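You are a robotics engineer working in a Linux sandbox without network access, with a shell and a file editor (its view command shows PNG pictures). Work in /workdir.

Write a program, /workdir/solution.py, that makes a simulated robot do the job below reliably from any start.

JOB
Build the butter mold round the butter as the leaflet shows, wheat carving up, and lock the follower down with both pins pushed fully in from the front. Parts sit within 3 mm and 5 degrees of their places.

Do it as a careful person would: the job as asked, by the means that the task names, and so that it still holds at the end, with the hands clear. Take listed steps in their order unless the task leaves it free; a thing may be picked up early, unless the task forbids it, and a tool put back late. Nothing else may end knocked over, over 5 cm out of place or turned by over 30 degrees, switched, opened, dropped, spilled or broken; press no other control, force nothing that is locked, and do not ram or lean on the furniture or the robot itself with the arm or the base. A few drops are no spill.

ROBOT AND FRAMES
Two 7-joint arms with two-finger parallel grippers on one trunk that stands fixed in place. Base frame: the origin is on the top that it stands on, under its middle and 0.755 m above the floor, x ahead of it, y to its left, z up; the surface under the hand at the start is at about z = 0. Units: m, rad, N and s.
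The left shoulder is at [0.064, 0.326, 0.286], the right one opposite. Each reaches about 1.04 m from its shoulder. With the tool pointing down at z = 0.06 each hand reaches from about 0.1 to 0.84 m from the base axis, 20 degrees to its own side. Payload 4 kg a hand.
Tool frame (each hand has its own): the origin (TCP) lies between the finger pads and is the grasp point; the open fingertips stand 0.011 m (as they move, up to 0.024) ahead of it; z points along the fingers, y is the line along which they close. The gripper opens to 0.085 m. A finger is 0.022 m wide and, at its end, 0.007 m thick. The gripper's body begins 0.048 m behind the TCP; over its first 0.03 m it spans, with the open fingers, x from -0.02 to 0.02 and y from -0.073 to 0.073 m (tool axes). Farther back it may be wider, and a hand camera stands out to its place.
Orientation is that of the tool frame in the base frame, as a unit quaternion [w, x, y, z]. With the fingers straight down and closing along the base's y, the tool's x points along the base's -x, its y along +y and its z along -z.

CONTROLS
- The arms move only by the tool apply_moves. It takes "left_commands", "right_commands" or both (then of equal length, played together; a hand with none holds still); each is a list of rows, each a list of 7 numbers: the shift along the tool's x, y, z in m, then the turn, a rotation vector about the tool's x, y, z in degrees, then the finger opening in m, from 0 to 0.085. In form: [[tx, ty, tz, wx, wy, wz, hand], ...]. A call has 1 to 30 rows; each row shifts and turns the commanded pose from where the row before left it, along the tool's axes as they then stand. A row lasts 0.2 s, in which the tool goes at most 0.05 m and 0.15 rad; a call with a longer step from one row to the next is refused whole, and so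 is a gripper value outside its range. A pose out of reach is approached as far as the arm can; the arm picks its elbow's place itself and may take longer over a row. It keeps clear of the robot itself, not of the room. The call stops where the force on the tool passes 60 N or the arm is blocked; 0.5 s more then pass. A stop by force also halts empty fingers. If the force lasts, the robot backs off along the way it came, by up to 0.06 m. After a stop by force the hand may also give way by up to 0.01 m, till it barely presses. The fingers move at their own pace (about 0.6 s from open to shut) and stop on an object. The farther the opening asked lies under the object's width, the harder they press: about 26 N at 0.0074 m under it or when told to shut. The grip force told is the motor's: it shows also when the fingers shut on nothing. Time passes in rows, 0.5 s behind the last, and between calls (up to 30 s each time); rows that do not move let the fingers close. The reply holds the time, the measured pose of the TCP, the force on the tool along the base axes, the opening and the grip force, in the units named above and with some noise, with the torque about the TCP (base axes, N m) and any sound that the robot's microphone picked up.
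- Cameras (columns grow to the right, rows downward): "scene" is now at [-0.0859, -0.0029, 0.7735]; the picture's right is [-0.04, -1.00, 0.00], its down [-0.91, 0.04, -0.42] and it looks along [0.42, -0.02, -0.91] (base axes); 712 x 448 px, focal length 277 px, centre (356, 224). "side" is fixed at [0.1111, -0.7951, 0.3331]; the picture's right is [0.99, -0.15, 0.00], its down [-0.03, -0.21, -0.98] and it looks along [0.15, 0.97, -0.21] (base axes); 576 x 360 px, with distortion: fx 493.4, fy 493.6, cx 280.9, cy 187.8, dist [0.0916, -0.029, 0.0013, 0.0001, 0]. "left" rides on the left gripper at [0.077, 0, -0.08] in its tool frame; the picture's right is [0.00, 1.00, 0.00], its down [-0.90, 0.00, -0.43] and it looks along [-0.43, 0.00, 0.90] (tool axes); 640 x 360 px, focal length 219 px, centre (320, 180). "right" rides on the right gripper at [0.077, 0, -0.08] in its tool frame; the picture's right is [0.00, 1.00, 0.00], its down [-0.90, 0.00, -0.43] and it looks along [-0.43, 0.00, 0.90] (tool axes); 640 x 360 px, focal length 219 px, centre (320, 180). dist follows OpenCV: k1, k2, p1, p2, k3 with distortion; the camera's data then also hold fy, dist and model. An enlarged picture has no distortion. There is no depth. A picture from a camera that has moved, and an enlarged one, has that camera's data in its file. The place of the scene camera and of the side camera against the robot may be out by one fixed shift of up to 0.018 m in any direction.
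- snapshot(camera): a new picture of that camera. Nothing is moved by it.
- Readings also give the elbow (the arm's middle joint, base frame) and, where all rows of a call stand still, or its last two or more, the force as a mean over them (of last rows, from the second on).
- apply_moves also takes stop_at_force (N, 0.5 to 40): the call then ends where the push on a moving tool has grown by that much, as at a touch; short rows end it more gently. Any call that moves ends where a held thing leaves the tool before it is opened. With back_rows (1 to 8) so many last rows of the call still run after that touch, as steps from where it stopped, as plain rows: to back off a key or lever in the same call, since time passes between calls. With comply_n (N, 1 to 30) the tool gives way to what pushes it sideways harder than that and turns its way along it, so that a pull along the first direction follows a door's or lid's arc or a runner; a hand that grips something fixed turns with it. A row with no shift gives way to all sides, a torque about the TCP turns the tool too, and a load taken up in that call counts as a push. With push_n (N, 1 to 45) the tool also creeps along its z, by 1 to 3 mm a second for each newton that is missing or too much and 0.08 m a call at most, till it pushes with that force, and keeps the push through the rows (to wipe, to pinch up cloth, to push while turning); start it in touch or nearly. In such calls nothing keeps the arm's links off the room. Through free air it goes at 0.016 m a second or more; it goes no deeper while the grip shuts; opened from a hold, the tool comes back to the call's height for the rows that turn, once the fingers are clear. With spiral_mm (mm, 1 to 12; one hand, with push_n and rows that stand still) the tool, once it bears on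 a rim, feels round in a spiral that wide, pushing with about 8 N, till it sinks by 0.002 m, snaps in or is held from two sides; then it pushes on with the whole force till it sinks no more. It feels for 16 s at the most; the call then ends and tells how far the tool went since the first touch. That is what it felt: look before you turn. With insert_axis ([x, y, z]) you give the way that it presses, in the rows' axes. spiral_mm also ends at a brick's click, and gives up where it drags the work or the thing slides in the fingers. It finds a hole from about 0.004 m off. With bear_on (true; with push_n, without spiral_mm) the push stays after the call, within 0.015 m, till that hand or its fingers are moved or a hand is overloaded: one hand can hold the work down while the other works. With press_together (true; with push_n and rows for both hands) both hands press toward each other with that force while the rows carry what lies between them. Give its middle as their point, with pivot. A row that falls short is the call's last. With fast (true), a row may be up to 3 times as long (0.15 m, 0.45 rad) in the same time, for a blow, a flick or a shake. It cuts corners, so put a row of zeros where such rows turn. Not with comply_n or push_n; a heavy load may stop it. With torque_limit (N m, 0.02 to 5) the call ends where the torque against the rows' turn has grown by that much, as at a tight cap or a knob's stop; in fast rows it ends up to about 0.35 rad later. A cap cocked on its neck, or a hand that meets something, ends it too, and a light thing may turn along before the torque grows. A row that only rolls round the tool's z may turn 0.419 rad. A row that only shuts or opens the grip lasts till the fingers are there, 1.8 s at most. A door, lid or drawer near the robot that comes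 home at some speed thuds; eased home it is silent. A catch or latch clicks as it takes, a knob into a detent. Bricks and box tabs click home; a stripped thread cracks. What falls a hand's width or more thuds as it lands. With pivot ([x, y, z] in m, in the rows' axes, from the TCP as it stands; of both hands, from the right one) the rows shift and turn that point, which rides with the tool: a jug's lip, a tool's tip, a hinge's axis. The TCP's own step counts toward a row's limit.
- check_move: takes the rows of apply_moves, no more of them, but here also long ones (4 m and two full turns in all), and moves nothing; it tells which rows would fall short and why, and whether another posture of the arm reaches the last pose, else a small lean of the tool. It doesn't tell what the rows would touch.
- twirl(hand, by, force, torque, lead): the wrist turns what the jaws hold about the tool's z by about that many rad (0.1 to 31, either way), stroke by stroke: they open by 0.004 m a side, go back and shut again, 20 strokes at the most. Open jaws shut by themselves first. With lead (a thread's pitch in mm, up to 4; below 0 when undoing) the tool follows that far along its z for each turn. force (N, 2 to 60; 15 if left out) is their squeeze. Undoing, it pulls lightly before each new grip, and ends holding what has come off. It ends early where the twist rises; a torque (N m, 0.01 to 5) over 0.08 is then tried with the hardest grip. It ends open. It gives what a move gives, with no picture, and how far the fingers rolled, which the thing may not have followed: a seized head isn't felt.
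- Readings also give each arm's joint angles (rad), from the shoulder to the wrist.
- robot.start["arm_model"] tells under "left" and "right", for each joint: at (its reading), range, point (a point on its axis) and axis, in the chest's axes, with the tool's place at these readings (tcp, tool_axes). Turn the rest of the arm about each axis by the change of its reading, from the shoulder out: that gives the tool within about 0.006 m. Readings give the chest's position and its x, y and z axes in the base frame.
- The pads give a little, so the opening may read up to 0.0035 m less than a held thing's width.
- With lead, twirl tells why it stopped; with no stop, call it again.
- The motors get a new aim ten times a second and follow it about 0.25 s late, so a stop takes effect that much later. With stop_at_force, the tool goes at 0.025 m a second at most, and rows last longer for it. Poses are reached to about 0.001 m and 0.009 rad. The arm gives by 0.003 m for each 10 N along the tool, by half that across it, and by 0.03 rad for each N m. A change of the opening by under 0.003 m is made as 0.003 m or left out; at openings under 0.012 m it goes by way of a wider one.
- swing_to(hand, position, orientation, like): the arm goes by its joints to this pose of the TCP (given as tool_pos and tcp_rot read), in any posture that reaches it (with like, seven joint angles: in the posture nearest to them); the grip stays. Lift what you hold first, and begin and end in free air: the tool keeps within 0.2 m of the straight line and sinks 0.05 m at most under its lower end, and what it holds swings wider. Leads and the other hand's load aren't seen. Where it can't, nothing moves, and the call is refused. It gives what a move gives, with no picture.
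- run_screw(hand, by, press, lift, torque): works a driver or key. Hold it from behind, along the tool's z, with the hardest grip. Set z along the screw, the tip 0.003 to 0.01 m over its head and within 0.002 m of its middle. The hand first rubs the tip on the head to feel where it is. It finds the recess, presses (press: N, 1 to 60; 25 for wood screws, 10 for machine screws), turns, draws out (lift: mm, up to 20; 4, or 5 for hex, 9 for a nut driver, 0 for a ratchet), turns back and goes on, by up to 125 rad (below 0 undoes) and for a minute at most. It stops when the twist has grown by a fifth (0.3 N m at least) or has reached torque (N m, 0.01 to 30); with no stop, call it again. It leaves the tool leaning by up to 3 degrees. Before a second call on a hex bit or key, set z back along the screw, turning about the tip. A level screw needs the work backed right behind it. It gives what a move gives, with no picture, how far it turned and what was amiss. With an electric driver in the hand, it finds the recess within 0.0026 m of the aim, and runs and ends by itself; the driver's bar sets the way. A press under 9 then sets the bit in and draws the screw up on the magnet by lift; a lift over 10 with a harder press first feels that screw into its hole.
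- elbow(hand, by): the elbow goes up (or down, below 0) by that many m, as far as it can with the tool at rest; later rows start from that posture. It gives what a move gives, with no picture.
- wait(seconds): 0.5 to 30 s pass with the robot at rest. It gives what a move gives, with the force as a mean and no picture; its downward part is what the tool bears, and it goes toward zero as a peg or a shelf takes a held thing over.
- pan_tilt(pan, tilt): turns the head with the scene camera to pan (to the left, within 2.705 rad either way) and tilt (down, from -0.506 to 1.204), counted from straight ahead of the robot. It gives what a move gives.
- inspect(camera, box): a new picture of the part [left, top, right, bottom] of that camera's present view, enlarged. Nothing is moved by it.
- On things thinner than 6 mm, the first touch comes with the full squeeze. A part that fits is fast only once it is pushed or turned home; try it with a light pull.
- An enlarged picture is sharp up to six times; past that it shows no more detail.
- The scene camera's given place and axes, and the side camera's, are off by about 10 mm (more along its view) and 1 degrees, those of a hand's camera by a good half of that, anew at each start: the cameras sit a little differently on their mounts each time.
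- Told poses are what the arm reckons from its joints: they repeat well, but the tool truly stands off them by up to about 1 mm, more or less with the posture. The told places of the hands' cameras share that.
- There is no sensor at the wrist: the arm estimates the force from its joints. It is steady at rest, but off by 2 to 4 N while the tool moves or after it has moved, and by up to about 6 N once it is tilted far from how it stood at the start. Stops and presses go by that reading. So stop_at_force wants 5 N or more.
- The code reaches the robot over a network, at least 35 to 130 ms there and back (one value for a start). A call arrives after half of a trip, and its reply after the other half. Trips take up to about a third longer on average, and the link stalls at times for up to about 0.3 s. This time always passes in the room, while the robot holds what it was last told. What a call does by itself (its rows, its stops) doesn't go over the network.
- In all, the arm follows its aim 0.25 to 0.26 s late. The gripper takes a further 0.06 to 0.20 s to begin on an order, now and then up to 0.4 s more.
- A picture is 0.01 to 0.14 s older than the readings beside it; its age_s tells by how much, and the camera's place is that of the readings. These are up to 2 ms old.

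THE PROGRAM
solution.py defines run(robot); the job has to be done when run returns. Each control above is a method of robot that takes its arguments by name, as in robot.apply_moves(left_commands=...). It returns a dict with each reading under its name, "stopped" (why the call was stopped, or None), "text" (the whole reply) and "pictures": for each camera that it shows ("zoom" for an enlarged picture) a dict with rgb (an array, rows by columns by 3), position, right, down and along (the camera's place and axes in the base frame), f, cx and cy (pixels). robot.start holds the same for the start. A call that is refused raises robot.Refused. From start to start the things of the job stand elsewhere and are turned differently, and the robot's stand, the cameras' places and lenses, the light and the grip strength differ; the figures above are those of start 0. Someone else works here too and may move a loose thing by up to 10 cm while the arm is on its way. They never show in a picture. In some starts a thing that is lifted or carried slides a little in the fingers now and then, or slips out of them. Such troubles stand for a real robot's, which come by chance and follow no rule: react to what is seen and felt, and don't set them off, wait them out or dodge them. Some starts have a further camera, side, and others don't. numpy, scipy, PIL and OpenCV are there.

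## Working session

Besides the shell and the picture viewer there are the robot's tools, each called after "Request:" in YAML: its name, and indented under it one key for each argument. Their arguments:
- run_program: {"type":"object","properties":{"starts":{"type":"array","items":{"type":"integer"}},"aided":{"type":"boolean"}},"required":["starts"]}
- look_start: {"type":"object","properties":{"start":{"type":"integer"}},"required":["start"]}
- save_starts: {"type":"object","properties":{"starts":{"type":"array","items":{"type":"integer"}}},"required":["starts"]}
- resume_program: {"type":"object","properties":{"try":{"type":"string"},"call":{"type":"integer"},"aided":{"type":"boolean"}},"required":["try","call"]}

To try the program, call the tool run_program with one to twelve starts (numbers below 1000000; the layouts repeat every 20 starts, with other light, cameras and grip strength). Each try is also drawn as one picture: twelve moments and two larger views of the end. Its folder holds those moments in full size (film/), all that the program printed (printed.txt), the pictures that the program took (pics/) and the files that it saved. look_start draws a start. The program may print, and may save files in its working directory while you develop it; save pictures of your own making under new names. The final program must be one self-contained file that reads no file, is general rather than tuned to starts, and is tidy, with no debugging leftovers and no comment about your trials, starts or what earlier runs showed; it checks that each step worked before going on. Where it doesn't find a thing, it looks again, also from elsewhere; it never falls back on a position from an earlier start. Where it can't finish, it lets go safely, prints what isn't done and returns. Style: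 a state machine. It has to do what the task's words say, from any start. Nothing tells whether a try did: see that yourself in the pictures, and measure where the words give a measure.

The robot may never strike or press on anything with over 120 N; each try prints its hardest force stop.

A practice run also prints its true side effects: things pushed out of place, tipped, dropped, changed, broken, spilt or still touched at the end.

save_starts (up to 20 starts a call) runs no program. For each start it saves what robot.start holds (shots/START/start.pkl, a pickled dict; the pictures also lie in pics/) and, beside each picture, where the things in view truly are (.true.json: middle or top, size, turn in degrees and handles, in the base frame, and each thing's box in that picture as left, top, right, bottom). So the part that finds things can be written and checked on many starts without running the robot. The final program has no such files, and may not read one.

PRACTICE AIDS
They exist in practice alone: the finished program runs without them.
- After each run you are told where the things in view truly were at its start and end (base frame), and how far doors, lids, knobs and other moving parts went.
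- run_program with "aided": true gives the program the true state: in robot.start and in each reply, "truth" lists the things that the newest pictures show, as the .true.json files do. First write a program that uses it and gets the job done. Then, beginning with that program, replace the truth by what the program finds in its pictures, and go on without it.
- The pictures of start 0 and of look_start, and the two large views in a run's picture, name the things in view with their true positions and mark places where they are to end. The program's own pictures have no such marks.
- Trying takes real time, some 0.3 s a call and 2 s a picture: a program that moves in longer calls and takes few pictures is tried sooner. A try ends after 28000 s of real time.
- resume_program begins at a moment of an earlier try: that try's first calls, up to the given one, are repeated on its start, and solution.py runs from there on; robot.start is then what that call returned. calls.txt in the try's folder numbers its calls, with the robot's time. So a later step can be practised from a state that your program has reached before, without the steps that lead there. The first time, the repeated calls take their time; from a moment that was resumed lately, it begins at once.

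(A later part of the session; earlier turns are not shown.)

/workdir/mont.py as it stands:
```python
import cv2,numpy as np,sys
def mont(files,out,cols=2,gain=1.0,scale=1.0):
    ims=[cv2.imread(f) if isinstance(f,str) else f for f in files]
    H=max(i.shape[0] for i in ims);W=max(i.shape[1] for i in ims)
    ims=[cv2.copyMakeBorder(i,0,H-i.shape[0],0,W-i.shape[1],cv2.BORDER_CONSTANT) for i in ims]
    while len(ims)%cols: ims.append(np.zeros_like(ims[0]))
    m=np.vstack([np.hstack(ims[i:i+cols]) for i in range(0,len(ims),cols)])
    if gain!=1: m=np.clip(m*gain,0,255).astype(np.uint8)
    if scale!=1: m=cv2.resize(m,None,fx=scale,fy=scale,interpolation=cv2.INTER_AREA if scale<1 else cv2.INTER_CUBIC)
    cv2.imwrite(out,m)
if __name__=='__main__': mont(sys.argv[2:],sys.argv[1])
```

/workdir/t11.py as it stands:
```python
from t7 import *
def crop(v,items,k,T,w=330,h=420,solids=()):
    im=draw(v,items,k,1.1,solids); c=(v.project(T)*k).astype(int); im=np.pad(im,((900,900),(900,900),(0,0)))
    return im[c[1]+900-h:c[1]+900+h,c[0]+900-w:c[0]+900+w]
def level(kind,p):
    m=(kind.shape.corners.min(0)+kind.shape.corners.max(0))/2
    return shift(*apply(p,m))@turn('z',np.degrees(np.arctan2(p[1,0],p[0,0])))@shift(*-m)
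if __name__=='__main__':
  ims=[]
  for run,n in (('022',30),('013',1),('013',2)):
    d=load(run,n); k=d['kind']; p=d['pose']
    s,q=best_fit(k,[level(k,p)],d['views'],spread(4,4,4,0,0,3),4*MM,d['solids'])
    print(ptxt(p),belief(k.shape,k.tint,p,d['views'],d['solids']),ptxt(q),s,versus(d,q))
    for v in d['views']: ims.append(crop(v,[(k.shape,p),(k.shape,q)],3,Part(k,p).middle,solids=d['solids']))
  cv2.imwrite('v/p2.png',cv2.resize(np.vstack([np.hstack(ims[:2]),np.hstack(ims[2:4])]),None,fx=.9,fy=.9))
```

```bash
cd /workdir && sed -n 1,330p src/e_job.py
```

```text
# ---------------------------------------------------------------- finding things

WORK_MIDDLE, WORK_EXTENT = (0.28, 0.0), (0.22, 0.47)
SURE = 0.5              # the belief from which a thing counts as seen
LOOSE = spread(8, 8, 8, 6, 6, 6)
FIXED = np.zeros(6)


@dataclass(eq=False)
class Part:
    kind: Kind
    pose: np.ndarray

    @property
    def solid(self):
        return self.pose, self.kind.shape.bulk

    @property
    def corners(self):
        return apply(self.pose, self.kind.shape.corners)

    @property
    def middle(self):
        return (self.corners.min(0) + self.corners.max(0)) / 2

    def in_sight(self, view, solids):
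        return view.shows(apply(self.pose, self.kind.shape.core), solids).mean() > 0.5

    def covers(self, other):
        """Whether the other's middle lies on this part, as seen from above."""
        return clearance(np.array([[*other.middle[:2], self.middle[2]]]), [self.solid]) < 10 * MM


def around(points, margin):
    """The corners of a box that holds the points with a margin."""
    return cloud(np.stack([points.min(0) - margin, points.max(0) + margin], -1)[None], 10.0)


def levelled(pose, height):
    """The pose set upright at a height, with its x turned away from the robot."""
    yaw = np.degrees(np.arctan2(pose[1, 0], pose[0, 0]))
    return shift(*pose[:2, 3], height) @ turn('z', (yaw + 90) % 180 - 90)


def best_fit(kind, guesses, views, doubt, reach, solids=()):
    """Fit a part from each guess; gives the belief and the pose of the best fit."""
    poses = [fit(kind.shape, guess, views, doubt, reach, solids) for guess in guesses]
    return max(((belief(kind.shape, kind.tint, pose, views, solids), pose) for pose in poses), key=lambda found: found[0])


def righted(kind, pose):
    """The pose tipped about the part's middle until one of its axes stands plumb."""
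    axis = pose[:3, np.abs(pose[2, :3]).argmax()]
    tipping = np.cross(axis * np.sign(axis[2]), [0, 0, 1])
    middle = shift(*Part(kind, pose).middle)
    return middle @ twist(np.r_[0, 0, 0, unit(tipping) * np.arcsin(np.linalg.norm(tipping))]) @ inv(middle) @ pose


def resting_fit(kind, guesses, views, reach, solids, tips=()):
    """Fit a part that lies about. A small tilt hardly shows, so it counts as level unless a tilt fits clearly better."""
    if kind in (PIN, SLAB):
        sure, pose = best_fit(kind, guesses, views, LOOSE, reach, solids)
        return sure, rolled_level(pose) if kind is PIN else pose
    level = max((best_fit(kind, [pose], views, LOOSE * np.r_[1, 1, 1, np.abs(pose[2, :3]) > 0.5], reach, solids)
                 for pose in (righted(kind, guess) for guess in guesses)), key=lambda found: found[0])
    leaning = [*guesses, *(level[1] @ turn(axis, degrees) for degrees in tips for axis in 'xy')]
    tilted = best_fit(kind, leaning, views, LOOSE, reach, solids)
    clearly = tilted[0] > level[0] + 0.04 and apart(tilted[1], righted(kind, tilted[1]))[1] > 6.5
    return tilted if clearly else level


def search(kind, view, middle, extent, grounds, solids=(), count=5, fallen=False):
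    """Parts of a kind lying around a middle, on one of the ground heights: (belief, pose), the surest first."""
    found = []
    for ground, rest in [*itertools.product(grounds, kind.rests), *itertools.product(grounds[:1], kind.falls * fallen)]:
        for place in spot(view, rest.plan, ground + rest.top, kind.tint, middle, extent, count):
            guesses = [place @ shift(z=ground) @ pose for pose in rest.poses]
            sure, pose = resting_fit(kind, guesses, [view], (6 if rest in kind.rests else 10) * MM, solids)
            if sure > SURE and np.mean([clearance(point[None], solids) < 0 for point in apply(pose, kind.shape.core[::9])]) < 0.2:
                found.append((sure, pose))
    return sorted(found, key=lambda item: -item[0])


def hand_eye(views, sightings):
    """A camera's correction on its mount, and the slab's pose, from the slab as seen in each view."""
    def unpack(values):
        return twist(values[:6]), levelled(sightings[0], SLAB_TOP) @ twist([*values[6:8], 0, 0, 0, values[8]])

    def misses(values):
        mount, slab = unpack(values)
        seen = [untwist(inv(slab) @ view.pose @ mount @ inv(view.pose) @ pose) for view, pose in zip(views, sightings)]
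        return np.r_[np.ravel(seen / spread(1, 1, 1, 1, 1, 0.5)), values[:6] / spread(6, 6, 12, 1, 1, 1)]

    return unpack(least_squares(misses, np.zeros(9), loss='soft_l1').x)


# ---------------------------------------------------------------- the job

@dataclass(eq=False)
class Grasp:
    arm: Arm
    variant: np.ndarray     # the turn of the part that leaves its look unchanged, under which it is taken
    hold: np.ndarray        # the tool's pose in the part's axes
    place: np.ndarray       # where the part is let go, in the slab's axes
    name: tuple             # tells this way of taking the part from the others


class GiveUp(Exception):
    pass


class Job:
    """The state machine: each state is a method that returns the next state."""

    TRIES = 10

    def __init__(self, robot):
        self.rig = Rig(robot)
        self.slab = None            # the pose of the slab's top
        self.placed = {}            # the steps done: their parts' poses in the slab's axes
        self.mold = SLAB            # the look of the slab with these parts
        self.loose = []             # the parts known to lie about
        self.mistaken = []          # what looked like a part from afar only
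        self.step = self.part = self.grasp = self.holding = None
        self.tries, self.failed_grasps = 0, []

    def run(self):
        state = self.prepare
        try:
            while state:
                state = state()
        except (GiveUp, self.rig.robot.Refused) as reason:
            self.give_up(reason)

    # ------------------------------------------------------------ what is where

    def parts(self):
        """Everything known to stand there, but for the part at hand."""
        built = [Part(step.kind, self.slab @ pose) for step, pose in self.placed.items()]
        return [Part(SLAB, self.slab), *built, *(part for part in self.loose if part is not self.part)]

    def solids(self):
        return [part.solid for part in self.parts()]

    def obstacles(self):
        """The solids, and a fence before the leaflet and what stands beside it."""
        return [*self.solids(), (shift(self.slab[0, 3]), box_grid([(280, 600, -800, 800, 0, 400)]))]

    def skyline(self, start, end, margin=0.13):
        """The height of the tallest thing near the way from one pose to another."""
        way = np.linspace(start[:2, 3], end[:2, 3], 20)
        corners = np.vstack([part.corners for part in [*self.parts(), *self.loose]])
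        near = np.linalg.norm(corners[:, None, :2] - way, axis=-1).min(1) < margin
        return corners[near, 2].max(initial=SLAB_TOP)

    def way(self, start, end, hanging=0.025):
        """Waypoints over everything, for a tool with something hanging that far below it."""
        return route(start, end, self.skyline(start, end) + hanging + 0.03)

    def park(self, *arms):
        for arm in arms:
            arm.park(self.skyline(arm.aim, arm.parking) + 0.06 if self.slab is not None else 0.3)

    def work_area(self):
        return around(np.array([[*WORK_MIDDLE, 0.04]]), np.array([*WORK_EXTENT, 0.04]))

    def other_views(self):
        """Pictures from elsewhere, for when the scene camera doesn't show a thing."""
        yield self.rig.scene.look()
        for arm in self.rig.arms:
            for x, y in ((0.26, 0.26), (0.30, 0.05), (0.24, -0.16)):
                tool = shift(x, y * arm.side, 0.24) @ turn('z', 180) @ DOWN
                if arm.reaches(*route(arm.aim, tool, 0.24)) and arm.travel(*route(arm.aim, tool, 0.24)):
                    yield arm.camera.look()
            self.park(arm)

    def before_mold(self):
        """The solids that may hide some of the mold."""
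        return [part.solid for part in {*self.loose, self.part} if part]

    def measure_mold(self, view):
        """Follow the mold, which stands loose, in a picture of the working hand. Tells whether it was seen."""
        sure, pose = best_fit(self.mold, [self.slab], [view], spread(3, 3, 0.7, 0.1, 0.1, 1), 5 * MM, self.before_mold())
        if sure < 0.7:
            for _, found in search(self.mold, view, self.slab[:3, 3], (0.12, 0.12), [BOARD_TOP], self.before_mold())[:1]:
                sure, pose = best_fit(self.mold, [self.slab, levelled(found, SLAB_TOP)], [view],
                                      spread(3, 3, 0.7, 0.1, 0.1, 1), 5 * MM, self.before_mold())
        if sure > SURE:
            self.slab = pose
        return sure > SURE

    def align(self, view):
        """Correct a picture's pose by the mold in it. Tells whether the mold is where it was."""
        fit(self.mold.shape, self.slab, [view], FIXED, 4 * MM, self.before_mold(), spread(2, 2, 2, 0.15, 0.15, 0.15))
        return support(self.mold.shape, self.slab, [view], self.before_mold()) > 0.6

    def both_views(self, arm):
        """The mold and the part at hand, seen by the working hand and from the side by the other."""
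        own = arm.camera.look()
        self.measure_mold(own)
        side = self.rig.other(arm).camera.look(np.vstack([Part(SLAB, self.slab).corners, around(self.part.corners, 0.01)]))
        return [own, side] if self.align(side) else [own]

    def watch(self, arm):
        """Bring a hand to where its camera looks at the mold from the side."""
        middle = self.slab[:3, 3] + [-0.03 if self.step.kind is PIN else 0, 0, 0.05]
        for x, y, z in ((0.12, 0.33, 0.23), (0.16, 0.38, 0.25), (0.06, 0.40, 0.27)):
            tool = arm.camera.facing(middle + [x, y * arm.side, z], middle)
            if apart(arm.aim, tool)[0] < 0.02 or (arm.reaches(tool) and arm.travel(tool)):
                return

    def overlook(self, arm):
        """Bring a hand upright over the mold, its camera on another side each time."""
        pin = self.step.kind is PIN
        height = max(0.16, self.skyline(arm.aim, self.slab, 0.08) + 0.05, self.part.corners[:, 2].max() + 0.05)
        ahead = 0 if pin else heading(arm.aim)
        for yaw in (90 * arm.side, -90 * arm.side, 180) if pin else (0, 90, -90):
            tool = shift(self.slab[0, 3] - 0.025 * pin, self.slab[1, 3], height) @ turn('z', ahead + yaw) @ DOWN
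            way = at_height(arm.aim, max(arm.aim[2, 3], height)), tool
            if arm.reaches(*way):
                arm.travel(*way)
                yield

    # ------------------------------------------------------------ states: getting ready

    def prepare(self):
        self.rig.turn_head(0.0, 1.13)
        self.park(*self.rig.arms)
        return self.find_slab

    def find_slab(self):
        scene_view = self.rig.scene.look(self.work_area())
        for view in itertools.chain([scene_view], self.other_views()):
            found = search(SLAB, view, WORK_MIDDLE, WORK_EXTENT, [BOARD_TOP])
            if found:
                self.slab = levelled(found[0][1], SLAB_TOP)
                break
        else:
            raise GiveUp('the slab was not found')
        for arm in self.rig.arms:
            self.park(self.rig.other(arm))
            if not any(self.calibrate(arm) for _ in range(3)):
                raise GiveUp(f'the {arm.name} camera does not show the slab')
        self.park(*self.rig.arms)
        self.calibrate_scene()
        return self.next_step

    def calibrate(self, arm):
        """Learn how a hand's camera sits, by looking at the slab from all sides."""
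        arm.camera.mount, views, sightings = np.eye(4), [], []
        ahead = arm.azimuth(self.slab @ DOWN) + 180 * arm.side
        for y, z, yaw in ((0.06, 0.19, 0), (0, 0.19, 130), (0, 0.16, 45), (0, 0.19, -45), (0, 0.16, -130), (-0.06, 0.18, 0)):
            tool = shift(self.slab[0, 3], self.slab[1, 3] + y * arm.side, z) @ turn('z', ahead + yaw * arm.side) @ DOWN
            arm.travel(*route(arm.aim, tool, z))
            view = arm.camera.look()
            found = search(SLAB, view, self.slab[:3, 3], (0.06, 0.06), [BOARD_TOP], count=3)
            if found:
                pose = found[0][1]
                views.append(view)
                sightings.append(pose if (inv(levelled(pose, 0)) @ pose)[0, 0] > 0 else pose @ HALF_TURN)
                self.slab = levelled(pose, SLAB_TOP)
        if len(views) < 4:
            return False
        mount, slab = hand_eye(views, sightings)
        told = views[0].pose
        for view in views:
            view.pose = view.pose @ mount
        self.slab = fit(SLAB_SHAPE, slab, views, spread(3, 3, 0, 0, 0, 1), 3 * MM, mount_doubt=spread(3, 3, 3, 0.5, 0.5, 0.5))
        arm.camera.mount = inv(told) @ views[0].pose
        arm.camera.learn_grey(self.slab, views)
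        return support(SLAB_SHAPE, self.slab, views) > 0.7

    def calibrate_scene(self):
        view = self.rig.scene.look(self.work_area())
        told = view.pose
        for _, pose in search(SLAB, view, self.slab[:3, 3], (0.06, 0.06), [BOARD_TOP])[:1]:
            view.pose = shift(*self.slab[:3, 3] - pose[:3, 3]) @ told
            fit(SLAB_SHAPE, self.slab, [view], FIXED, 4 * MM, mount_doubt=spread(12, 12, 15, 0.8, 0.8, 0.8))
            self.rig.scene.mount = inv(told) @ view.pose
            self.rig.scene.learn_grey(self.slab, [view])

    # ------------------------------------------------------------ states: fetching a part

    def next_step(self):
        self.step = next((step for step in STEPS if step not in self.placed), None)
        self.part, self.tries, self.failed_grasps = None, 0, []
        return self.find_part if self.step else self.finish

    def count_try(self):
        self.tries += 1
        if self.tries > self.TRIES:
            raise GiveUp(f'{self.step.name} could not be put in')

    def find_part(self):
        self.park(*self.rig.arms)
        self.part = None
        view = self.rig.scene.look(self.work_area())
        self.loose = [part for part in self.loose if self.still_there(part, view)]
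        for kind in dict.fromkeys(step.kind for step in STEPS if step.kind is not PIN or self.step.kind is PIN):
            self.take_stock(kind, view, [BOARD_TOP])
        views = itertools.chain([view], self.other_views())
        while not any(part.kind is self.step.kind for part in self.loose):
            view = next(views, None)
            if view is None and self.mistaken:
                self.mistaken = []
                return self.find_part
            if view is None:
                raise GiveUp(f'{self.step.name} was not found')
            self.take_stock(self.step.kind, view, [BOARD_TOP, 0.0, SLAB_TOP])
        self.park(*self.rig.arms)
        self.part = next(part for part in self.loose if part.kind is self.step.kind)
        return self.plan_grasp

    def still_there(self, part, view):
        solids = [other.solid for other in self.parts() if other is not part]
        if not part.in_sight(view, solids):
            return True
        sure, pose = best_fit(part.kind, [part.pose], [view], spread(4, 4, 2, 1, 1, 2), 4 * MM, solids)
        return sure > SURE and apart(pose, part.pose)[0] < 7 * MM

    def take_stock(self, kind, view, grounds):
        """Add the parts of a kind that a picture shows and that aren't known yet."""
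        def missing():
            wanted = sum(step.kind is kind and step not in self.placed for step in STEPS)
            return wanted > sum(part.kind is kind for part in self.loose)

        if missing():
            for _, pose in search(kind, view, WORK_MIDDLE, WORK_EXTENT, grounds, self.solids(), count=8):
```

```bash
cd /workdir && sed -n 331,630p src/e_job.py; cat src/z_dev.py; cat h1.py lg.sh
```

```text
                part = Part(kind, pose)
                known = [other for other in self.loose + self.mistaken if other.kind is kind]
                afloat = part.corners[:, 2].min() > SLAB_TOP - 8 * MM and not Part(SLAB, self.slab).covers(part)
                if missing() and part.in_sight(view, self.solids()) and not afloat and not any(other.covers(part) for other in known):
                    self.loose.append(part)

    def grasps(self):
        """The ways to take the part at hand and put it in its place, with their costs."""
        kind, place = self.step.kind, self.step.place
        if kind is PIN:
            variants = [(turn('x', roll), abs(roll) * 0.015) for roll in (0, 25, -25)]
            turns = [(lean, yaw, abs(lean) * 0.015 + (yaw == 0) * 0.4) for lean in (0, 20, 35, 45, -20) for yaw in (180, 0)]
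        else:
            variants = [(np.eye(4), 0), (HALF_TURN, 0)]
            turns = [(lean, yaw, abs(lean) * 0.03 + yaw * 0.002) for lean in (0, 20, -20, 35, -35)
                     for yaw in ((0, 90) if kind is FOLLOWER else (0,)) if not (lean and yaw)]
        obstacles, hand = self.obstacles(), cloud(hand_boxes(kind.width + 0.010), 0.008)
        for offset, (lean, yaw, turn_cost) in itertools.product(kind.offsets, turns):
            lowest = kind.tips + 0.011 * abs(np.sin(np.radians(lean)))
            hold = (shift(offset * MM, 0, lowest) @ turn('y', lean) @ turn('z', yaw)
                    @ shift(z=fingertip(kind.width)) @ DOWN)
            points = apply(hold, hand)
            if kind is PIN:
                places = [shift(-short * MM) @ place for short in range(8, 20, 2)]
                places = [pose for pose in places if clearance(apply(self.slab @ pose, points), obstacles) > 1.5 * MM][:1]
            else:
                places = [place, place @ HALF_TURN]
            places = [(pose, clearance(apply(self.slab @ pose, points), obstacles)) for pose in places]
            for v, (variant, variant_cost) in enumerate(variants):
                source = self.part.pose @ variant
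                taking = clearance(apply(source, points), obstacles)
                for (pose, putting), arm in itertools.product(places, self.rig.arms):
                    room, tools = min(taking, putting), (source @ hold, self.slab @ pose @ hold)
                    ease = min(arm.ease(shift(z=z) @ tool) for tool in tools for z in (0, 0.08))
                    if room > -1 * MM and ease > -0.4:
                        cost = (turn_cost + variant_cost + abs(offset) * 0.01 - 250 * min(room, 4 * MM) - ease
                                + 0.001 * abs(arm.winding(tools[0]) - arm.winding(tools[1])))
                        yield cost, Grasp(arm, variant, hold, pose, (arm.name, offset, lean, yaw, v))

    def plan_grasp(self):
        self.count_try()
        options = sorted(self.grasps(), key=lambda option: option[0] + 0.7 * self.failed_grasps.count(option[1].name))
        for _, self.grasp in options[:25]:
            arm, tool = self.grasp.arm, self.taking()
            there = self.way(arm.aim, self.viewpoint()) + [at_height(tool, self.viewpoint()[2, 3]), tool]
            if arm.reaches(*there, *self.carrying(tool), *self.lining_up()):
                return self.approach
        self.loose.remove(self.part)
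        return self.find_part

    def taking(self):
        return self.part.pose @ self.grasp.variant @ self.grasp.hold

    def viewpoint(self):
        """A pose for a first look at the part at hand, from a little to the side."""
        tool = self.taking()
        over = at_height(tool, max(self.skyline(tool, tool) + 0.055, tool[2, 3] + 0.09))
        aside = [shift(*0.05 * side * unit(tool[:3, 1] * [1, 1, 0])) @ over for side in (1, -1)]
        return max(aside, key=lambda pose: self.grasp.arm.ease(pose) + 8 * min(pose[0, 3], 0.25) - 2 * abs(pose[1, 3]))

    def lining_up(self):
        """The tool's poses with the part lined up before its place, and in its place."""
        end = self.slab @ self.grasp.place @ self.grasp.hold
        if self.step.kind is PIN:
            return [self.slab @ shift(-PIN_TRAVEL) @ self.step.place @ self.grasp.hold, end]
        return [shift(z=self.step.kind.hover) @ end, end]

    def carrying(self, start):
        """Waypoints for carrying the part from a pose to well over its place."""
        end = shift(z=0.045 if self.step.kind is PIN else 0.03) @ self.lining_up()[0]
        hanging = end[2, 3] - apply(end @ inv(self.grasp.hold), self.step.kind.shape.corners)[:, 2].min()
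        return self.way(start, end, max(hanging, 0.025))

    def approach(self):
        """Look at the part from two sides on the way down to it."""
        arm, part, kind = self.grasp.arm, self.part, self.step.kind
        if not arm.travel(*self.way(arm.aim, self.viewpoint()), opening=kind.width + 0.010):
            return self.grasp_failed()
        solids, planned = self.solids(), part.pose
        first = arm.camera.look(around(part.corners, 0.03))
        sure, pose = resting_fit(kind, [planned], [first], 8 * MM, solids, (10, -10))
        ground = min(max(part.corners[:, 2].min(), 0.0), SLAB_TOP)
        found = search(kind, first, part.middle, (0.03, 0.03), [BOARD_TOP if abs(ground - BOARD_TOP) < 0.012 else ground], solids, 3)
        if found and found[0][0] > sure + 0.01:
            sure, pose = found[0][0], nearest_twin(kind, found[0][1], planned)
        if sure < SURE:
            return self.part_missing()
        part.pose = pose
        if apart(part.pose, planned)[0] > 0.025 or apart(part.pose, planned)[1] > 25:
            return self.plan_grasp
        lift = part.corners[:, 2].max() + 0.012 - apply(self.taking(), [0, 0, fingertip(arm.opening)])[2]
        over = self.taking() @ inv(self.grasp.hold) @ shift(z=max(lift, 0.02)) @ self.grasp.hold
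        if not arm.travel(at_height(over, max(arm.aim[2, 3], over[2, 3])), over, step=0.02):
            return self.grasp_failed()
        second = arm.camera.look(around(part.corners, 0.012))
        guesses = [shift(*depth * MM * unit(first.eye - part.middle)) @ part.pose for depth in (0, 5, -5, 10, -10)]
        _, pose = resting_fit(kind, guesses, [first, second], 4 * MM, solids, (10, -10))
        if belief(kind.shape, kind.tint, pose, [second], solids) < SURE:
            self.loose.remove(part)
            return self.find_part
        part.pose = pose
        return self.take

    def part_missing(self):
        self.loose.remove(self.part)
        self.mistaken.append(self.part)
        return self.find_part

    def grasp_failed(self):
        self.failed_grasps.append(self.grasp.name)
        return self.find_part

    def take(self):
        arm, part, kind = self.grasp.arm, self.part, self.step.kind
        tool = self.taking()
        over = tool @ inv(self.grasp.hold) @ shift(z=arm.aim[2, 3] - tool[2, 3]) @ self.grasp.hold
        if clearance(apply(tool, cloud(hand_boxes(arm.opening), 0.008)), self.obstacles()) < -1.5 * MM:
            return self.plan_grasp
        if not arm.move(over, tool, step=0.005, guard=7):
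            arm.move(over)
            return self.grasp_failed()
        sure, pose = best_fit(kind, [part.pose], [arm.camera.look()], spread(4, 4, 1, 1, 1, 3), 5 * MM, self.solids())
        if sure < 0.7 * SURE or apart(pose, part.pose)[0] > 4 * MM:
            arm.move(over)
            self.loose.remove(part)
            return self.find_part
        if kind is BUTTER:
            arm.pinch(kind.width)
        else:
            arm.grip(0.0)
        if not self.holds():
            arm.grip(kind.width + 0.010)
            arm.move(over)
            return self.grasp_failed()
        self.loose.remove(part)
        self.holding, self.mistaken = tool, []
        return self.carry

    def holds(self):
        return self.grasp.arm.holds(self.step.kind.width)

    # ------------------------------------------------------------ states: putting it in

    def carry(self):
        arm = self.grasp.arm
        if arm.move(shift(z=0.015) @ arm.aim, step=0.008):
            arm.travel(*self.carrying(arm.aim))
        if not self.holds():
            return self.dropped
        self.watch(self.rig.other(arm))
        return self.insert

    def dropped(self):
        print(f'{self.step.name} slipped out of the fingers; looking for it')
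        arm, self.holding = self.grasp.arm, None
        self.part.pose = arm.pose @ inv(self.grasp.hold)
        arm.move(shift(z=0.03) @ arm.aim, opening=self.step.kind.width + 0.010)
        return self.check if np.linalg.norm((self.part.pose - self.slab)[:2, 3]) < 0.12 else self.find_part

    def measure_hold(self):
        """See how the part sits in the fingers, where it may have slid. Tells whether it was seen."""
        arm, kind = self.grasp.arm, self.step.kind
        doubt = {PIN: spread(3, 1, 4, 0, 5, 1), FOLLOWER: spread(2, 2, 4, 4, 4, 4)}.get(kind, spread(3, 0.5, 4, 0.5, 4, 0.5))
        if kind is BUTTER:
            kind = replace(kind, shape=butter_shape(arm.width / MM))
        self.part.pose = arm.pose @ inv(self.grasp.hold)
        views = self.both_views(arm)
        sure, pose = best_fit(kind, [self.part.pose], views, doubt, 4 * MM, self.solids())
        if sure < 0.8 or apart(pose, self.part.pose)[0] > 2 * MM:
            guesses = [shift(z=-slide * MM) @ self.part.pose for slide in range(-4, 29, 4)]
            guesses += [shift(*side * MM * arm.pose[:3, 0]) @ self.part.pose for side in (5, -5)]
            sure, pose = best_fit(kind, guesses, views, doubt, 4 * MM, self.solids())
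        if sure > SURE:
            self.part.pose, self.grasp.hold = pose, inv(pose) @ arm.pose
        return sure > SURE

    def insert(self):
        arm, kind = self.grasp.arm, self.step.kind
        for attempt in range(5):
            if not self.holds():
                return self.dropped
            if not self.measure_hold():
                arm.travel(shift(z=0.01) @ arm.aim)
                continue
            start, end = self.lining_up()
            if attempt == 0 or apart(arm.aim, start)[0] > 4 * MM:
                arm.travel(at_height(start, max(start[2, 3], arm.aim[2, 3])), start, step=0.015)
                if not (self.holds() and self.measure_hold()):
                    continue
                start, end = self.lining_up()
            first_bit = shift(*0.003 * unit(end[:3, 3] - start[:3, 3])) @ start
            arm.move(first_bit, shift(z=-kind.press) @ end, step=0.005, guard=7)
            if apart(arm.pose, end)[0] < 2.5 * MM or not self.holds():
                return self.let_go
            arm.travel(start, step=0.01)
        return self.put_back

    def put_back(self):
        """Return the part to where it was taken, to take it anew."""
        arm = self.grasp.arm
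        self.failed_grasps.append(self.grasp.name)
        arm.travel(*self.way(arm.aim, shift(z=0.04) @ self.holding, 0.09))
        arm.move(self.holding, step=0.005, guard=7)
        arm.grip(self.step.kind.width + 0.010)
        self.holding = None
        return self.find_part

    def let_go(self):
        arm, kind = self.grasp.arm, self.step.kind
        self.part.pose = arm.pose @ inv(self.grasp.hold)
        arm.grip(kind.width + 0.010)
        self.holding = None
        if kind is PIN:
            arm.move(self.slab @ shift(-0.022) @ inv(self.slab) @ arm.aim, step=0.01)
        arm.move(shift(z=0.02) @ arm.aim, step=0.008)
        return self.check

    def check(self):
        """See whether the part that was let go sits in its place; where it doesn't show, look from other sides."""
        arm, kind = self.grasp.arm, self.step.kind
        for _ in self.overlook(arm):
            views = self.both_views(arm)
            goal = nearest_twin(kind, self.slab @ self.step.place, self.part.pose)
            if kind is PIN:
                guesses, doubt = [goal @ shift(-out * MM) for out in range(0, 45, 4)], spread(4, 1, 1, 0, 1, 1)
            else:
                guesses = [self.part.pose, *(shift(z=high * MM) @ goal for high in (0, 4, 8))]
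                doubt = spread(3, 3, 3, 3, 3, 3)
            sure, pose = best_fit(kind, guesses, views, doubt, 3.5 * MM, self.solids())
            if sure > SURE:
                break
        else:
            return self.find_part
        self.part.pose = pose
        distance, angle = apart(goal, pose)
        if kind is PIN and (inv(goal) @ pose)[0, 3] < -1.2 * MM:
            return self.push_pin
        if distance > 2.5 * MM or angle > 4:
            self.loose.append(self.part)
            return self.find_part
        self.placed[self.step] = inv(self.slab) @ pose
        self.mold = mold_of(self.placed)
        return self.next_step

    def push_pin(self):
        """Push the pin home with the side of the shut fingers."""
        self.count_try()
        home = self.slab @ self.step.place
        out = (inv(home) @ self.part.pose)[0, 3]
        worker = self.grasp.arm
        for arm, yaw in itertools.product((worker, self.rig.other(worker)), (180, 0)):
            if arm is not self.grasp.arm:
                self.park(worker, arm)
                self.grasp.arm = arm
            fingers = shift(-0.054 - 0.011, 0, fingertip(0.0) - 0.007) @ turn('z', yaw) @ DOWN
            behind, end = home @ shift(out - 0.010) @ fingers, home @ shift(2.5 * MM) @ fingers
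            over = at_height(behind, 0.17)
            there = self.way(arm.aim, over) if arm is not worker else [at_height(arm.aim, 0.17), over]
            if arm.reaches(*there, behind, end):
                arm.travel(*there, opening=0.0)
                if arm.travel(behind, step=0.02):
                    arm.move(end, step=0.0015, guard=6)
                arm.move(behind, over, step=0.02)
                arm.grip(0.03)
                self.watch(self.rig.other(arm))
                return self.check
        raise GiveUp(f'{self.step.name} is out of reach for pushing')

    # ------------------------------------------------------------ states: ending

    def finish(self):
        self.park(*self.rig.arms)
        print('The mold is built and both pins are in.')

    def give_up(self, reason):
        try:
            if self.holding is not None:
                self.put_back()
            self.park(*self.rig.arms)
        except self.rig.robot.Refused:
            print('The arms could not be moved aside.')
        print(f'Stopped: {reason}. Not done:', ', '.join(step.name for step in STEPS if step not in self.placed))


def rolled_level(pose):
    """The pose of a round thing, rolled about its x so that its y lies level."""
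    return pose @ turn('x', np.degrees(np.arctan2(-pose[2, 1], pose[2, 2])))


def nearest_twin(kind, pose, other):
    """Of the poses under which a part looks the same, the one nearest to another."""
    return pose if kind is PIN else min((pose, pose @ HALF_TURN), key=lambda twin: apart(twin, other)[1])


def run(robot):
    Job(robot).run()


# ---- development logging
import pickle, time, os
np.set_printoptions(precision=1, suppress=True, linewidth=220)
K6 = np.array([1e3, 1e3, 1e3, 57.296, 57.296, 57.296])
LOG = open('log.txt', 'w', buffering=1); TRUTH = {}; COUNT = [0]
def log(*a): print(*a, file=LOG)
KEY = {'wheat': BLOCK, 'short': SHORT, 'long': LONG, 'worked': BUTTER, 'follower': FOLLOWER, 'pin': PIN, 'slab': SLAB}
class Spy:
    def __init__(s, robot): s.robot = robot; s.start = robot.start; s.Refused = robot.Refused; s.n = 0; s.last = {}
    def __getattr__(s, name):
        def call(**kw):
            s.n += 1
            try: r = getattr(s.robot, name)(**kw)
            except s.Refused as e: log('    REFUSED', name, e); raise
            if name == 'check_move' and 'fall short' in r['text']: log('    check:', r['text'][:150])
            if r.get('stopped'): log(f'    #{s.n} {name} stopped:', r['stopped'][:95])
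            if name == 'swing_to': log('    swing', kw['hand'], s.last.get(kw['hand'] + '_joint angles'), '->', r[kw['hand'] + '_joint angles'])
            if 'clock' in r:
                s.last = r
                ex = [l for l in r['text'].split('\n') if not l.startswith(('stopped', 'left', 'right', 'chest', 'head', 'clock'))]
                if ex: log(f'    #{s.n} text', str(ex)[:200])
            if r.get('truth') and r.get('pictures'):
                t = r['truth']; t = t['things'] if isinstance(t, dict) else t
                for k, kind in KEY.items():
                    new = [u for u in t if k in u['name']]
                    if new: TRUTH[kind] = new
            return r
        return call
def versus(kind, pose):
    kind = KINDS.get(kind.name, SLAB)
    if kind not in TRUTH: return ''
    b = kind.shape.corners; c = apply(pose, (b.min(0) + b.max(0)) / 2)
    if kind is SLAB: c = c + [0, 0, 0.003]
    t = min(TRUTH[kind], key=lambda t: np.linalg.norm(t['centre'] - c))
    return f"err {(c - t['centre']) * 1000} (true yaw {t['yaw']} tilt {t['tilt']})"
def ptxt(pose):
    e = Rotation.from_matrix(pose[:3, :3]).as_euler('ZYX', degrees=True)
    return f'{pose[:3, 3] * 1000} {e}'
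def pack(v): return dict(png=cv2.imencode('.png', v.raw)[1], pose=v.pose, f=v.f, centre=v.centre, covers=v.covers, grey=v.grey)
_vinit = View.__init__
def vinit(s, picture, *a, **k): _vinit(s, picture, *a, **k); s.raw = picture['rgb']
View.__init__ = vinit
_best = best_fit
def best_fit(kind, guesses, views, doubt, reach, solids=()):
    import sys
    sure, pose = _best(kind, guesses, views, doubt, reach, solids)
    return note(sys._getframe(1).f_code.co_name, kind, guesses, views, doubt, reach, solids, sure, pose)
_resting = resting_fit
def resting_fit(kind, guesses, views, reach, solids, tips=()):
    import sys
    sure, pose = _resting(kind, guesses, views, reach, solids, tips)
    return note(sys._getframe(1).f_code.co_name, kind, guesses, views, LOOSE, reach, solids, sure, pose)
def note(who, kind, guesses, views, doubt, reach, solids, sure, pose):
    if who not in ('search', 'resting_fit') and (who != 'still_there' or sure < 0.65):
        COUNT[0] += 1
        log(f'    [{COUNT[0]}] {who} {kind.name} {sure:.2f}', [round(float(belief(kind.shape, kind.tint, pose, [v], solids)), 2) for v in views] if len(views) > 1 else '', ptxt(pose), versus(kind, pose))
        if who not in ('measure_mold', 'still_there') or sure < 0.6:
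            pickle.dump(dict(kind=kind.name, guesses=guesses, views=[pack(v) for v in views], doubt=doubt, reach=reach, solids=solids, pose=pose, truth=TRUTH.get(kind)), open(f'fit{COUNT[0]}.pkl', 'wb'))
    return sure, pose
_search = search
def search(kind, view, middle, extent, *a, **k):
    found = _search(kind, view, middle, extent, *a, **k)
    if kind is not SLAB or not found or found[0][0] < 0.75:
        log('    search', kind.name, extent[0], [(round(float(s), 2), *(p[:3, 3] * 1000).round().astype(int).tolist()) for s, p in found[:4]])
    return found
_pinch = Arm.pinch
STROKES = []
_grip = Arm.grip
def grip(s, o): _grip(s, o); STROKES.append(f"{o * 1000:.1f}>{s.width * 1000:.1f}:{s.read('gripper_force')}")
Arm.grip = grip
def pinch(s, w): STROKES.clear(); r = _pinch(s, w); log('    pinch', ' '.join(STROKES)); return r
Arm.pinch = pinch
_move = Arm.move
def move(s, *t, **k):
    ok = _move(s, *t, **k)
    if not ok or k.get('guard'): log('    move', s.name, ok, 'off', (s.pose[:3, 3] - t[-1][:3, 3]) * 1000, round(apart(s.pose, t[-1])[1], 1), s.read('force'), s.read('joint angles') if not k.get('guard') else '')
    return ok
Arm.move = move
KINDS = {k.name: k for k in (SLAB, BLOCK, SHORT, LONG, BUTTER, FOLLOWER, PIN)}
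def cams(job): return (job.rig.scene, *(a.camera for a in job.rig.arms))
def save(job, spy):
    start = {k: v for k, v in dict(spy.start).items() if k != 'pictures'}; start['pictures'] = {k: dict(v) for k, v in spy.start['pictures'].items()}
    return dict(n=spy.n, start=start, readings={k: v for k, v in job.rig.readings.items() if k != 'pictures'}, cams=[(c.mount, c.grey, c.whole.pose) for c in cams(job)], arms=[(a.aim, a.opening) for a in job.rig.arms],
                slab=job.slab, placed={STEPS.index(k): v for k, v in job.placed.items()}, loose=[(p.kind.name, p.pose) for p in job.loose])
def restore(job, st):
    job.rig.readings = st['readings']; job.slab = st['slab']; job.placed = {STEPS[k]: v for k, v in st['placed'].items()}; job.mold = mold_of(job.placed)
    job.loose = [Part(KINDS[k], p) for k, p in st['loose']]
    for c, v in zip(cams(job), st['cams']): c.mount, c.grey, c.whole.pose = v
    for a, v in zip(job.rig.arms, st['arms']): a.aim, a.opening = v
RESUME = UNTIL = HOOK = None
def run(robot):
    spy = Spy(robot); t0 = time.time(); trail = []
    if RESUME:
        st = pickle.load(open(RESUME, 'rb')); spy.start = st['start']; job = Job(spy); restore(job, st); spy.n = st['n']
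    else: job = Job(spy)
    for name in STATES:
        def wrap(f=getattr(job, name), name=name):
            trail.append(name)
            if name == 'next_step': pickle.dump(save(job, spy), open(f'state{spy.n}.pkl', 'wb')); return f()
            log(f"{name} #{spy.n} t={job.rig.readings['clock']} real={time.time() - t0:.0f}", job.step.name if job.step and name == 'find_part' else '',
                job.grasp.name if name == 'approach' else '', (ptxt(job.part.pose), versus(job.part.kind, job.part.pose)) if name == 'take' else '',
                (job.grasp.arm.width, job.grasp.arm.read('gripper_force')) if name in ('carry', 'insert', 'dropped') else '')
            return f()
        setattr(job, name, wrap)
    if RESUME: job.prepare = job.next_step
    if HOOK: HOOK(job, spy)
    if UNTIL is not None:
        inner = job.next_step
        job.next_step = lambda: inner() if len(job.placed) < UNTIL else None
    job.run()
    for c in (job.rig.scene, *(a.camera for a in job.rig.arms)): log(c.name, untwist(c.mount) * K6, np.array(c.grey) * 100)
    for s, p in job.placed.items(): log(s.name, untwist(inv(nearest_twin(s.kind, s.place, p)) @ p) * K6)
    print({n: trail.count(n) for n in ('find_part', 'approach', 'carry', 'dropped', 'put_back', 'push_pin')}, round(time.time() - t0))
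STATES = [n for n in 'next_step prepare find_slab find_part plan_grasp approach take carry dropped insert put_back let_go check push_pin finish turn_over'.split() if hasattr(Job, n)]
def HOOK(job, spy):
    def exp():
        arm = job.grasp.arm; tool = arm.aim
        def where():
            spy.snapshot(camera=arm.name); t = TRUTH[BUTTER][0]; return (np.array(t['centre']) - arm.pose[:3, 3]) * 1000, t['tilt']
        for i in range(10):
            if i: arm.pinch(0.05)
            f = [arm.read('gripper_force')]
            arm.move(shift(z=0.015) @ tool, step=0.008); f.append(arm.read('gripper_force'))
            up = shift(z=0.12) @ tool
            ok = arm.move(up, shift(y=0.12) @ up @ turn('z', 30), shift(x=-0.08) @ up, up, shift(z=0.015) @ tool); f.append(arm.read('gripper_force'))
            log('held', ok, f, *where())
            if not ok and arm.rig.readings['stopped']: break
            arm.move(shift(z=0.001) @ tool, step=0.005, guard=7); arm.grip(0.06); arm.move(tool)
    job.carry = exp
#!/bin/bash
# condensed log
grep -v "measure_mold mold 0.[789]\|^plan_grasp\|^let_go\|^check #\|^take #\|^insert #\|apply_moves stopped: stopped in row [0-9]* (.* hand): the force on the tool changed" /workdir/runs/$1*/log.txt | sed 's/(true yaw/(/; s/  */ /g; s/\[ /[/g; s/ \]/]/g' | cut -c1-${2:-150}
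```

```bash
cd /workdir && ls runs runs/025_start31 | head -100; ls runs/025_start31/film; cat t14.py t6.py pv.py
```

```text
runs:
002_start0
003_start0
004_start0
005_start1
006_start1
007_start1
008_start3
009_start0
009_start13
009_start2
009_start21
009_start27
009_start4
010_start4
011_start2
012_start10
012_start12
013_start4
014_start24
015_start24
016_start24
017_start24
018_start24
019_start24
020_start24
021_start24
022_start24
023_start24
024_start24
024_start30
024_start32
025_start31
025_start33
025_start35
025_start36
025_start37
025_start40
026_start36
027_start36

runs/025_start31:
calls.txt
film
film.png
fit1.pkl
fit10.pkl
fit11.pkl
fit12.pkl
fit14.pkl
fit15.pkl
fit17.pkl
fit19.pkl
fit2.pkl
fit20.pkl
fit21.pkl
fit22.pkl
fit24.pkl
fit26.pkl
fit28.pkl
fit29.pkl
fit3.pkl
fit30.pkl
fit31.pkl
fit33.pkl
fit35.pkl
fit37.pkl
fit38.pkl
fit39.pkl
fit40.pkl
fit42.pkl
fit44.pkl
fit46.pkl
fit47.pkl
fit48.pkl
fit49.pkl
fit5.pkl
fit51.pkl
fit53.pkl
fit55.pkl
fit56.pkl
fit57.pkl
fit58.pkl
fit59.pkl
fit60.pkl
fit61.pkl
fit7.pkl
fit9.pkl
log.txt
pics
printed.txt
solution.py
state117.pkl
state197.pkl
state225.pkl
state34.pkl
state60.pkl
state88.pkl
00_0s.png
01_43s.png
02_81s.png
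03_153s.png
04_216s.png
05_307s.png
06_424s.png
07_623s.png
08_826s.png
09_1024s.png
10_1236s.png
11_1400s.png
from t11 import *
import json
def pic(run,n,mount=np.eye(4),grey=(0,0.1)):
    f=glob.glob(f'runs/{run}*/pics/{n:03d}_*.png')[0]; j=json.load(open(f[:-4]+'.json')); j['rgb']=cv2.imread(f)[...,::-1].copy()
    v=View(j,mount,grey=grey); v.raw=j['rgb']; return v
if __name__=='__main__':
    st=pickle.load(open('runs/025_start31/state225.pkl','rb')); sol=[Part(SLAB,st['slab']).solid]+[Part(STEPS[k].kind,st['slab']@p).solid for k,p in st['placed'].items()]
    ims=[]
    for n,c in ((292,0),(303,1)):
        v=pic('025_start31',n,*st['cams'][c][:2]); t=time.time()
        f=search(LONG,v,WORK_MIDDLE,WORK_EXTENT,[BOARD_TOP],sol,count=4,fallen=True); print(time.time()-t)
        for s,p in f[:4]: print(round(s,2),Part(LONG,p).middle*1000,ptxt(p))
        ims.append(crop(v,[(LONG.shape,f[0][1])],3,Part(LONG,f[0][1]).middle,w=300,h=200))
    cv2.imwrite('v/a.png',np.hstack(ims))
import pickle,glob,json,sys,time
for f in ('a_geom','b_vision','c_kit','d_robot','e_job'): exec(compile(open(f'/workdir/src/{f}.py').read(),f,'exec'))
from mont import mont
np.set_printoptions(precision=2,suppress=True,linewidth=200)
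K6=np.array([1e3,1e3,1e3,57.296,57.296,57.296])
KINDS={k.name:k for k in (SLAB,BLOCK,SHORT,LONG,BUTTER,FOLLOWER,PIN)}
def unpack(d):
    rgb=cv2.imdecode(d['png'],1); P=d['pose']
    v=View(dict(rgb=rgb,position=P[:3,3],right=P[:3,0],down=P[:3,1],along=P[:3,2],f=d['f'],cx=d['centre'][0]+.5,cy=d['centre'][1]+.5),covers=d['covers'],grey=d['grey']); v.raw=rgb
    return v
def load(run,n):
    d=pickle.load(open(glob.glob(f'/workdir/runs/{run}*/fit{n}.pkl')[0],'rb')); d['views']=[unpack(v) for v in d['views']]; d['kind']=KINDS[d['kind']]; return d
def draw(view,items,k=1,gain=1.2,solids=(),crop=None):
    im=cv2.resize(np.clip(view.raw[...,::-1].astype(float)*gain,0,255).astype(np.uint8),None,fx=k,fy=k,interpolation=cv2.INTER_CUBIC)
    for i,(shape,T) in enumerate(items):
        P,_,_=view.outline(shape,T,solids)
        for u in view.project(apply(T,P)): cv2.circle(im,tuple(np.round((u+0.5)*k-0.5).astype(int).tolist()),1 if k>1 else 0,[(0,255,0),(255,0,255),(255,255,0)][i%3],-1)
    return im
def ptxt(pose):
    e = Rotation.from_matrix(pose[:3, :3]).as_euler('ZYX', degrees=True)
    return f'{pose[:3, 3] * 1000} {e}'
def show(run,ns,name,k=1):
    ims=[]
    for n in ns:
        d=load(run,n)
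        for v in d['views']: ims.append(draw(v,[(d['kind'].shape,d['pose'])],k,solids=d['solids']))
    H=max(i.shape[0] for i in ims); W=max(i.shape[1] for i in ims); c=2 if len(ims)>1 else 1; r=(len(ims)+c-1)//c
    out=np.zeros((r*H,c*W,3),np.uint8)
    for i,im in enumerate(ims): out[i//c*H:i//c*H+im.shape[0],i%c*W:i%c*W+im.shape[1]]=im
    cv2.imwrite(f'/workdir/v/{name}.png',out)
import cv2,glob,sys,numpy as np
run=sys.argv[1]; ims=[cv2.imread(glob.glob(f'/workdir/runs/{run}*/pics/{int(n):03d}_*.png')[0]) for n in sys.argv[2:]]
H=max(i.shape[0] for i in ims); W=max(i.shape[1] for i in ims); c=min(2,len(ims)); r=(len(ims)+c-1)//c
out=np.zeros((r*H,c*W,3),np.uint8)
for i,im in enumerate(ims): out[i//c*H:i//c*H+im.shape[0],i%c*W:i%c*W+im.shape[1]]=im
cv2.imwrite('/workdir/v/a.png',out)
```

View /workdir/start0/pics/000_scene.png

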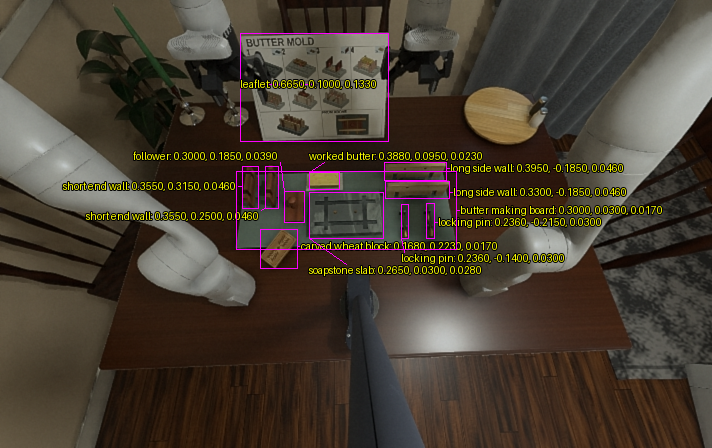

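```bash
cd /workdir && python3 pv.py 025_start31 292 303 && ./lg.sh 025_start31 | sed -n '/the front wall/,$p' | head -30
```

```text
find_part #225 t=444.9 real=485 the front wall 
approach #230 t=457.2 real=494 ('left', 20, 0, 0, 0) 
 [56] approach side wall 0.90 [281.6 -285.7 11.9] [89.9 0. 0.] err [1.6 -0.7 -0.1] ( -90.0 tilt 0)
 search side wall 0.03 [(0.9, 282, -286, 12)]
 [57] approach side wall 0.87 [0.87, 0.85] [281. -285.5 13.7] [90. 0. 0.] err [1. -0.5 1.7] ( -90.0 tilt 0)
 move left True off [0.4 0.3 -0.5] 0.0 [0.0, 0.5, -1.4] 
 [58] take side wall 0.99 [281. -285.5 13.3] [90. -0. 0.] err [1. -0.5 1.3] ( -90.0 tilt 0)
carry #237 t=476.5 real=512 (0.012, 28.7)
 #239 apply_moves stopped: stopped in row 4 (left hand): the held thing left the tool; the commanded pose is now the measu
 move left False off [97. -207. -7.2] 0.3 [-0.9, 0.5, -1.9] [1.033, 0.901, -0.478, 0.892, 0.374, 1.415, 0.168]
dropped #239 t=478.9 real=515 (0.0, 22.0)
find_part #240 t=479.9 real=515 the front wall 
 search side wall 0.22 []
 search side wall 0.22 []
 search side wall 0.22 []
 search side wall 0.22 []
 search side wall 0.22 [(0.53, 266, -90, 36), (0.51, 269, -37, 41)]
find_part #251 t=568.3 real=658 the front wall 
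 search side wall 0.22 []
 search side wall 0.22 []
 search side wall 0.22 []
 search side wall 0.22 []
 search side wall 0.22 []
 search side wall 0.22 [(0.52, 267, -86, 40)]
find_part #263 t=663.0 real=800 the front wall 
 search side wall 0.22 []
 search side wall 0.22 []
 search side wall 0.22 [(0.57, 217, -257, 14)]
approach #266 t=663.0 real=851 ('left', 0, 0, 0, 0) 
 [59] approach side wall 0.31 [214.6 -258.8 11.9] [90.6 0.4 9.9] err [-32.6 8.4 10.4] ( -91.0 tilt 77)
```

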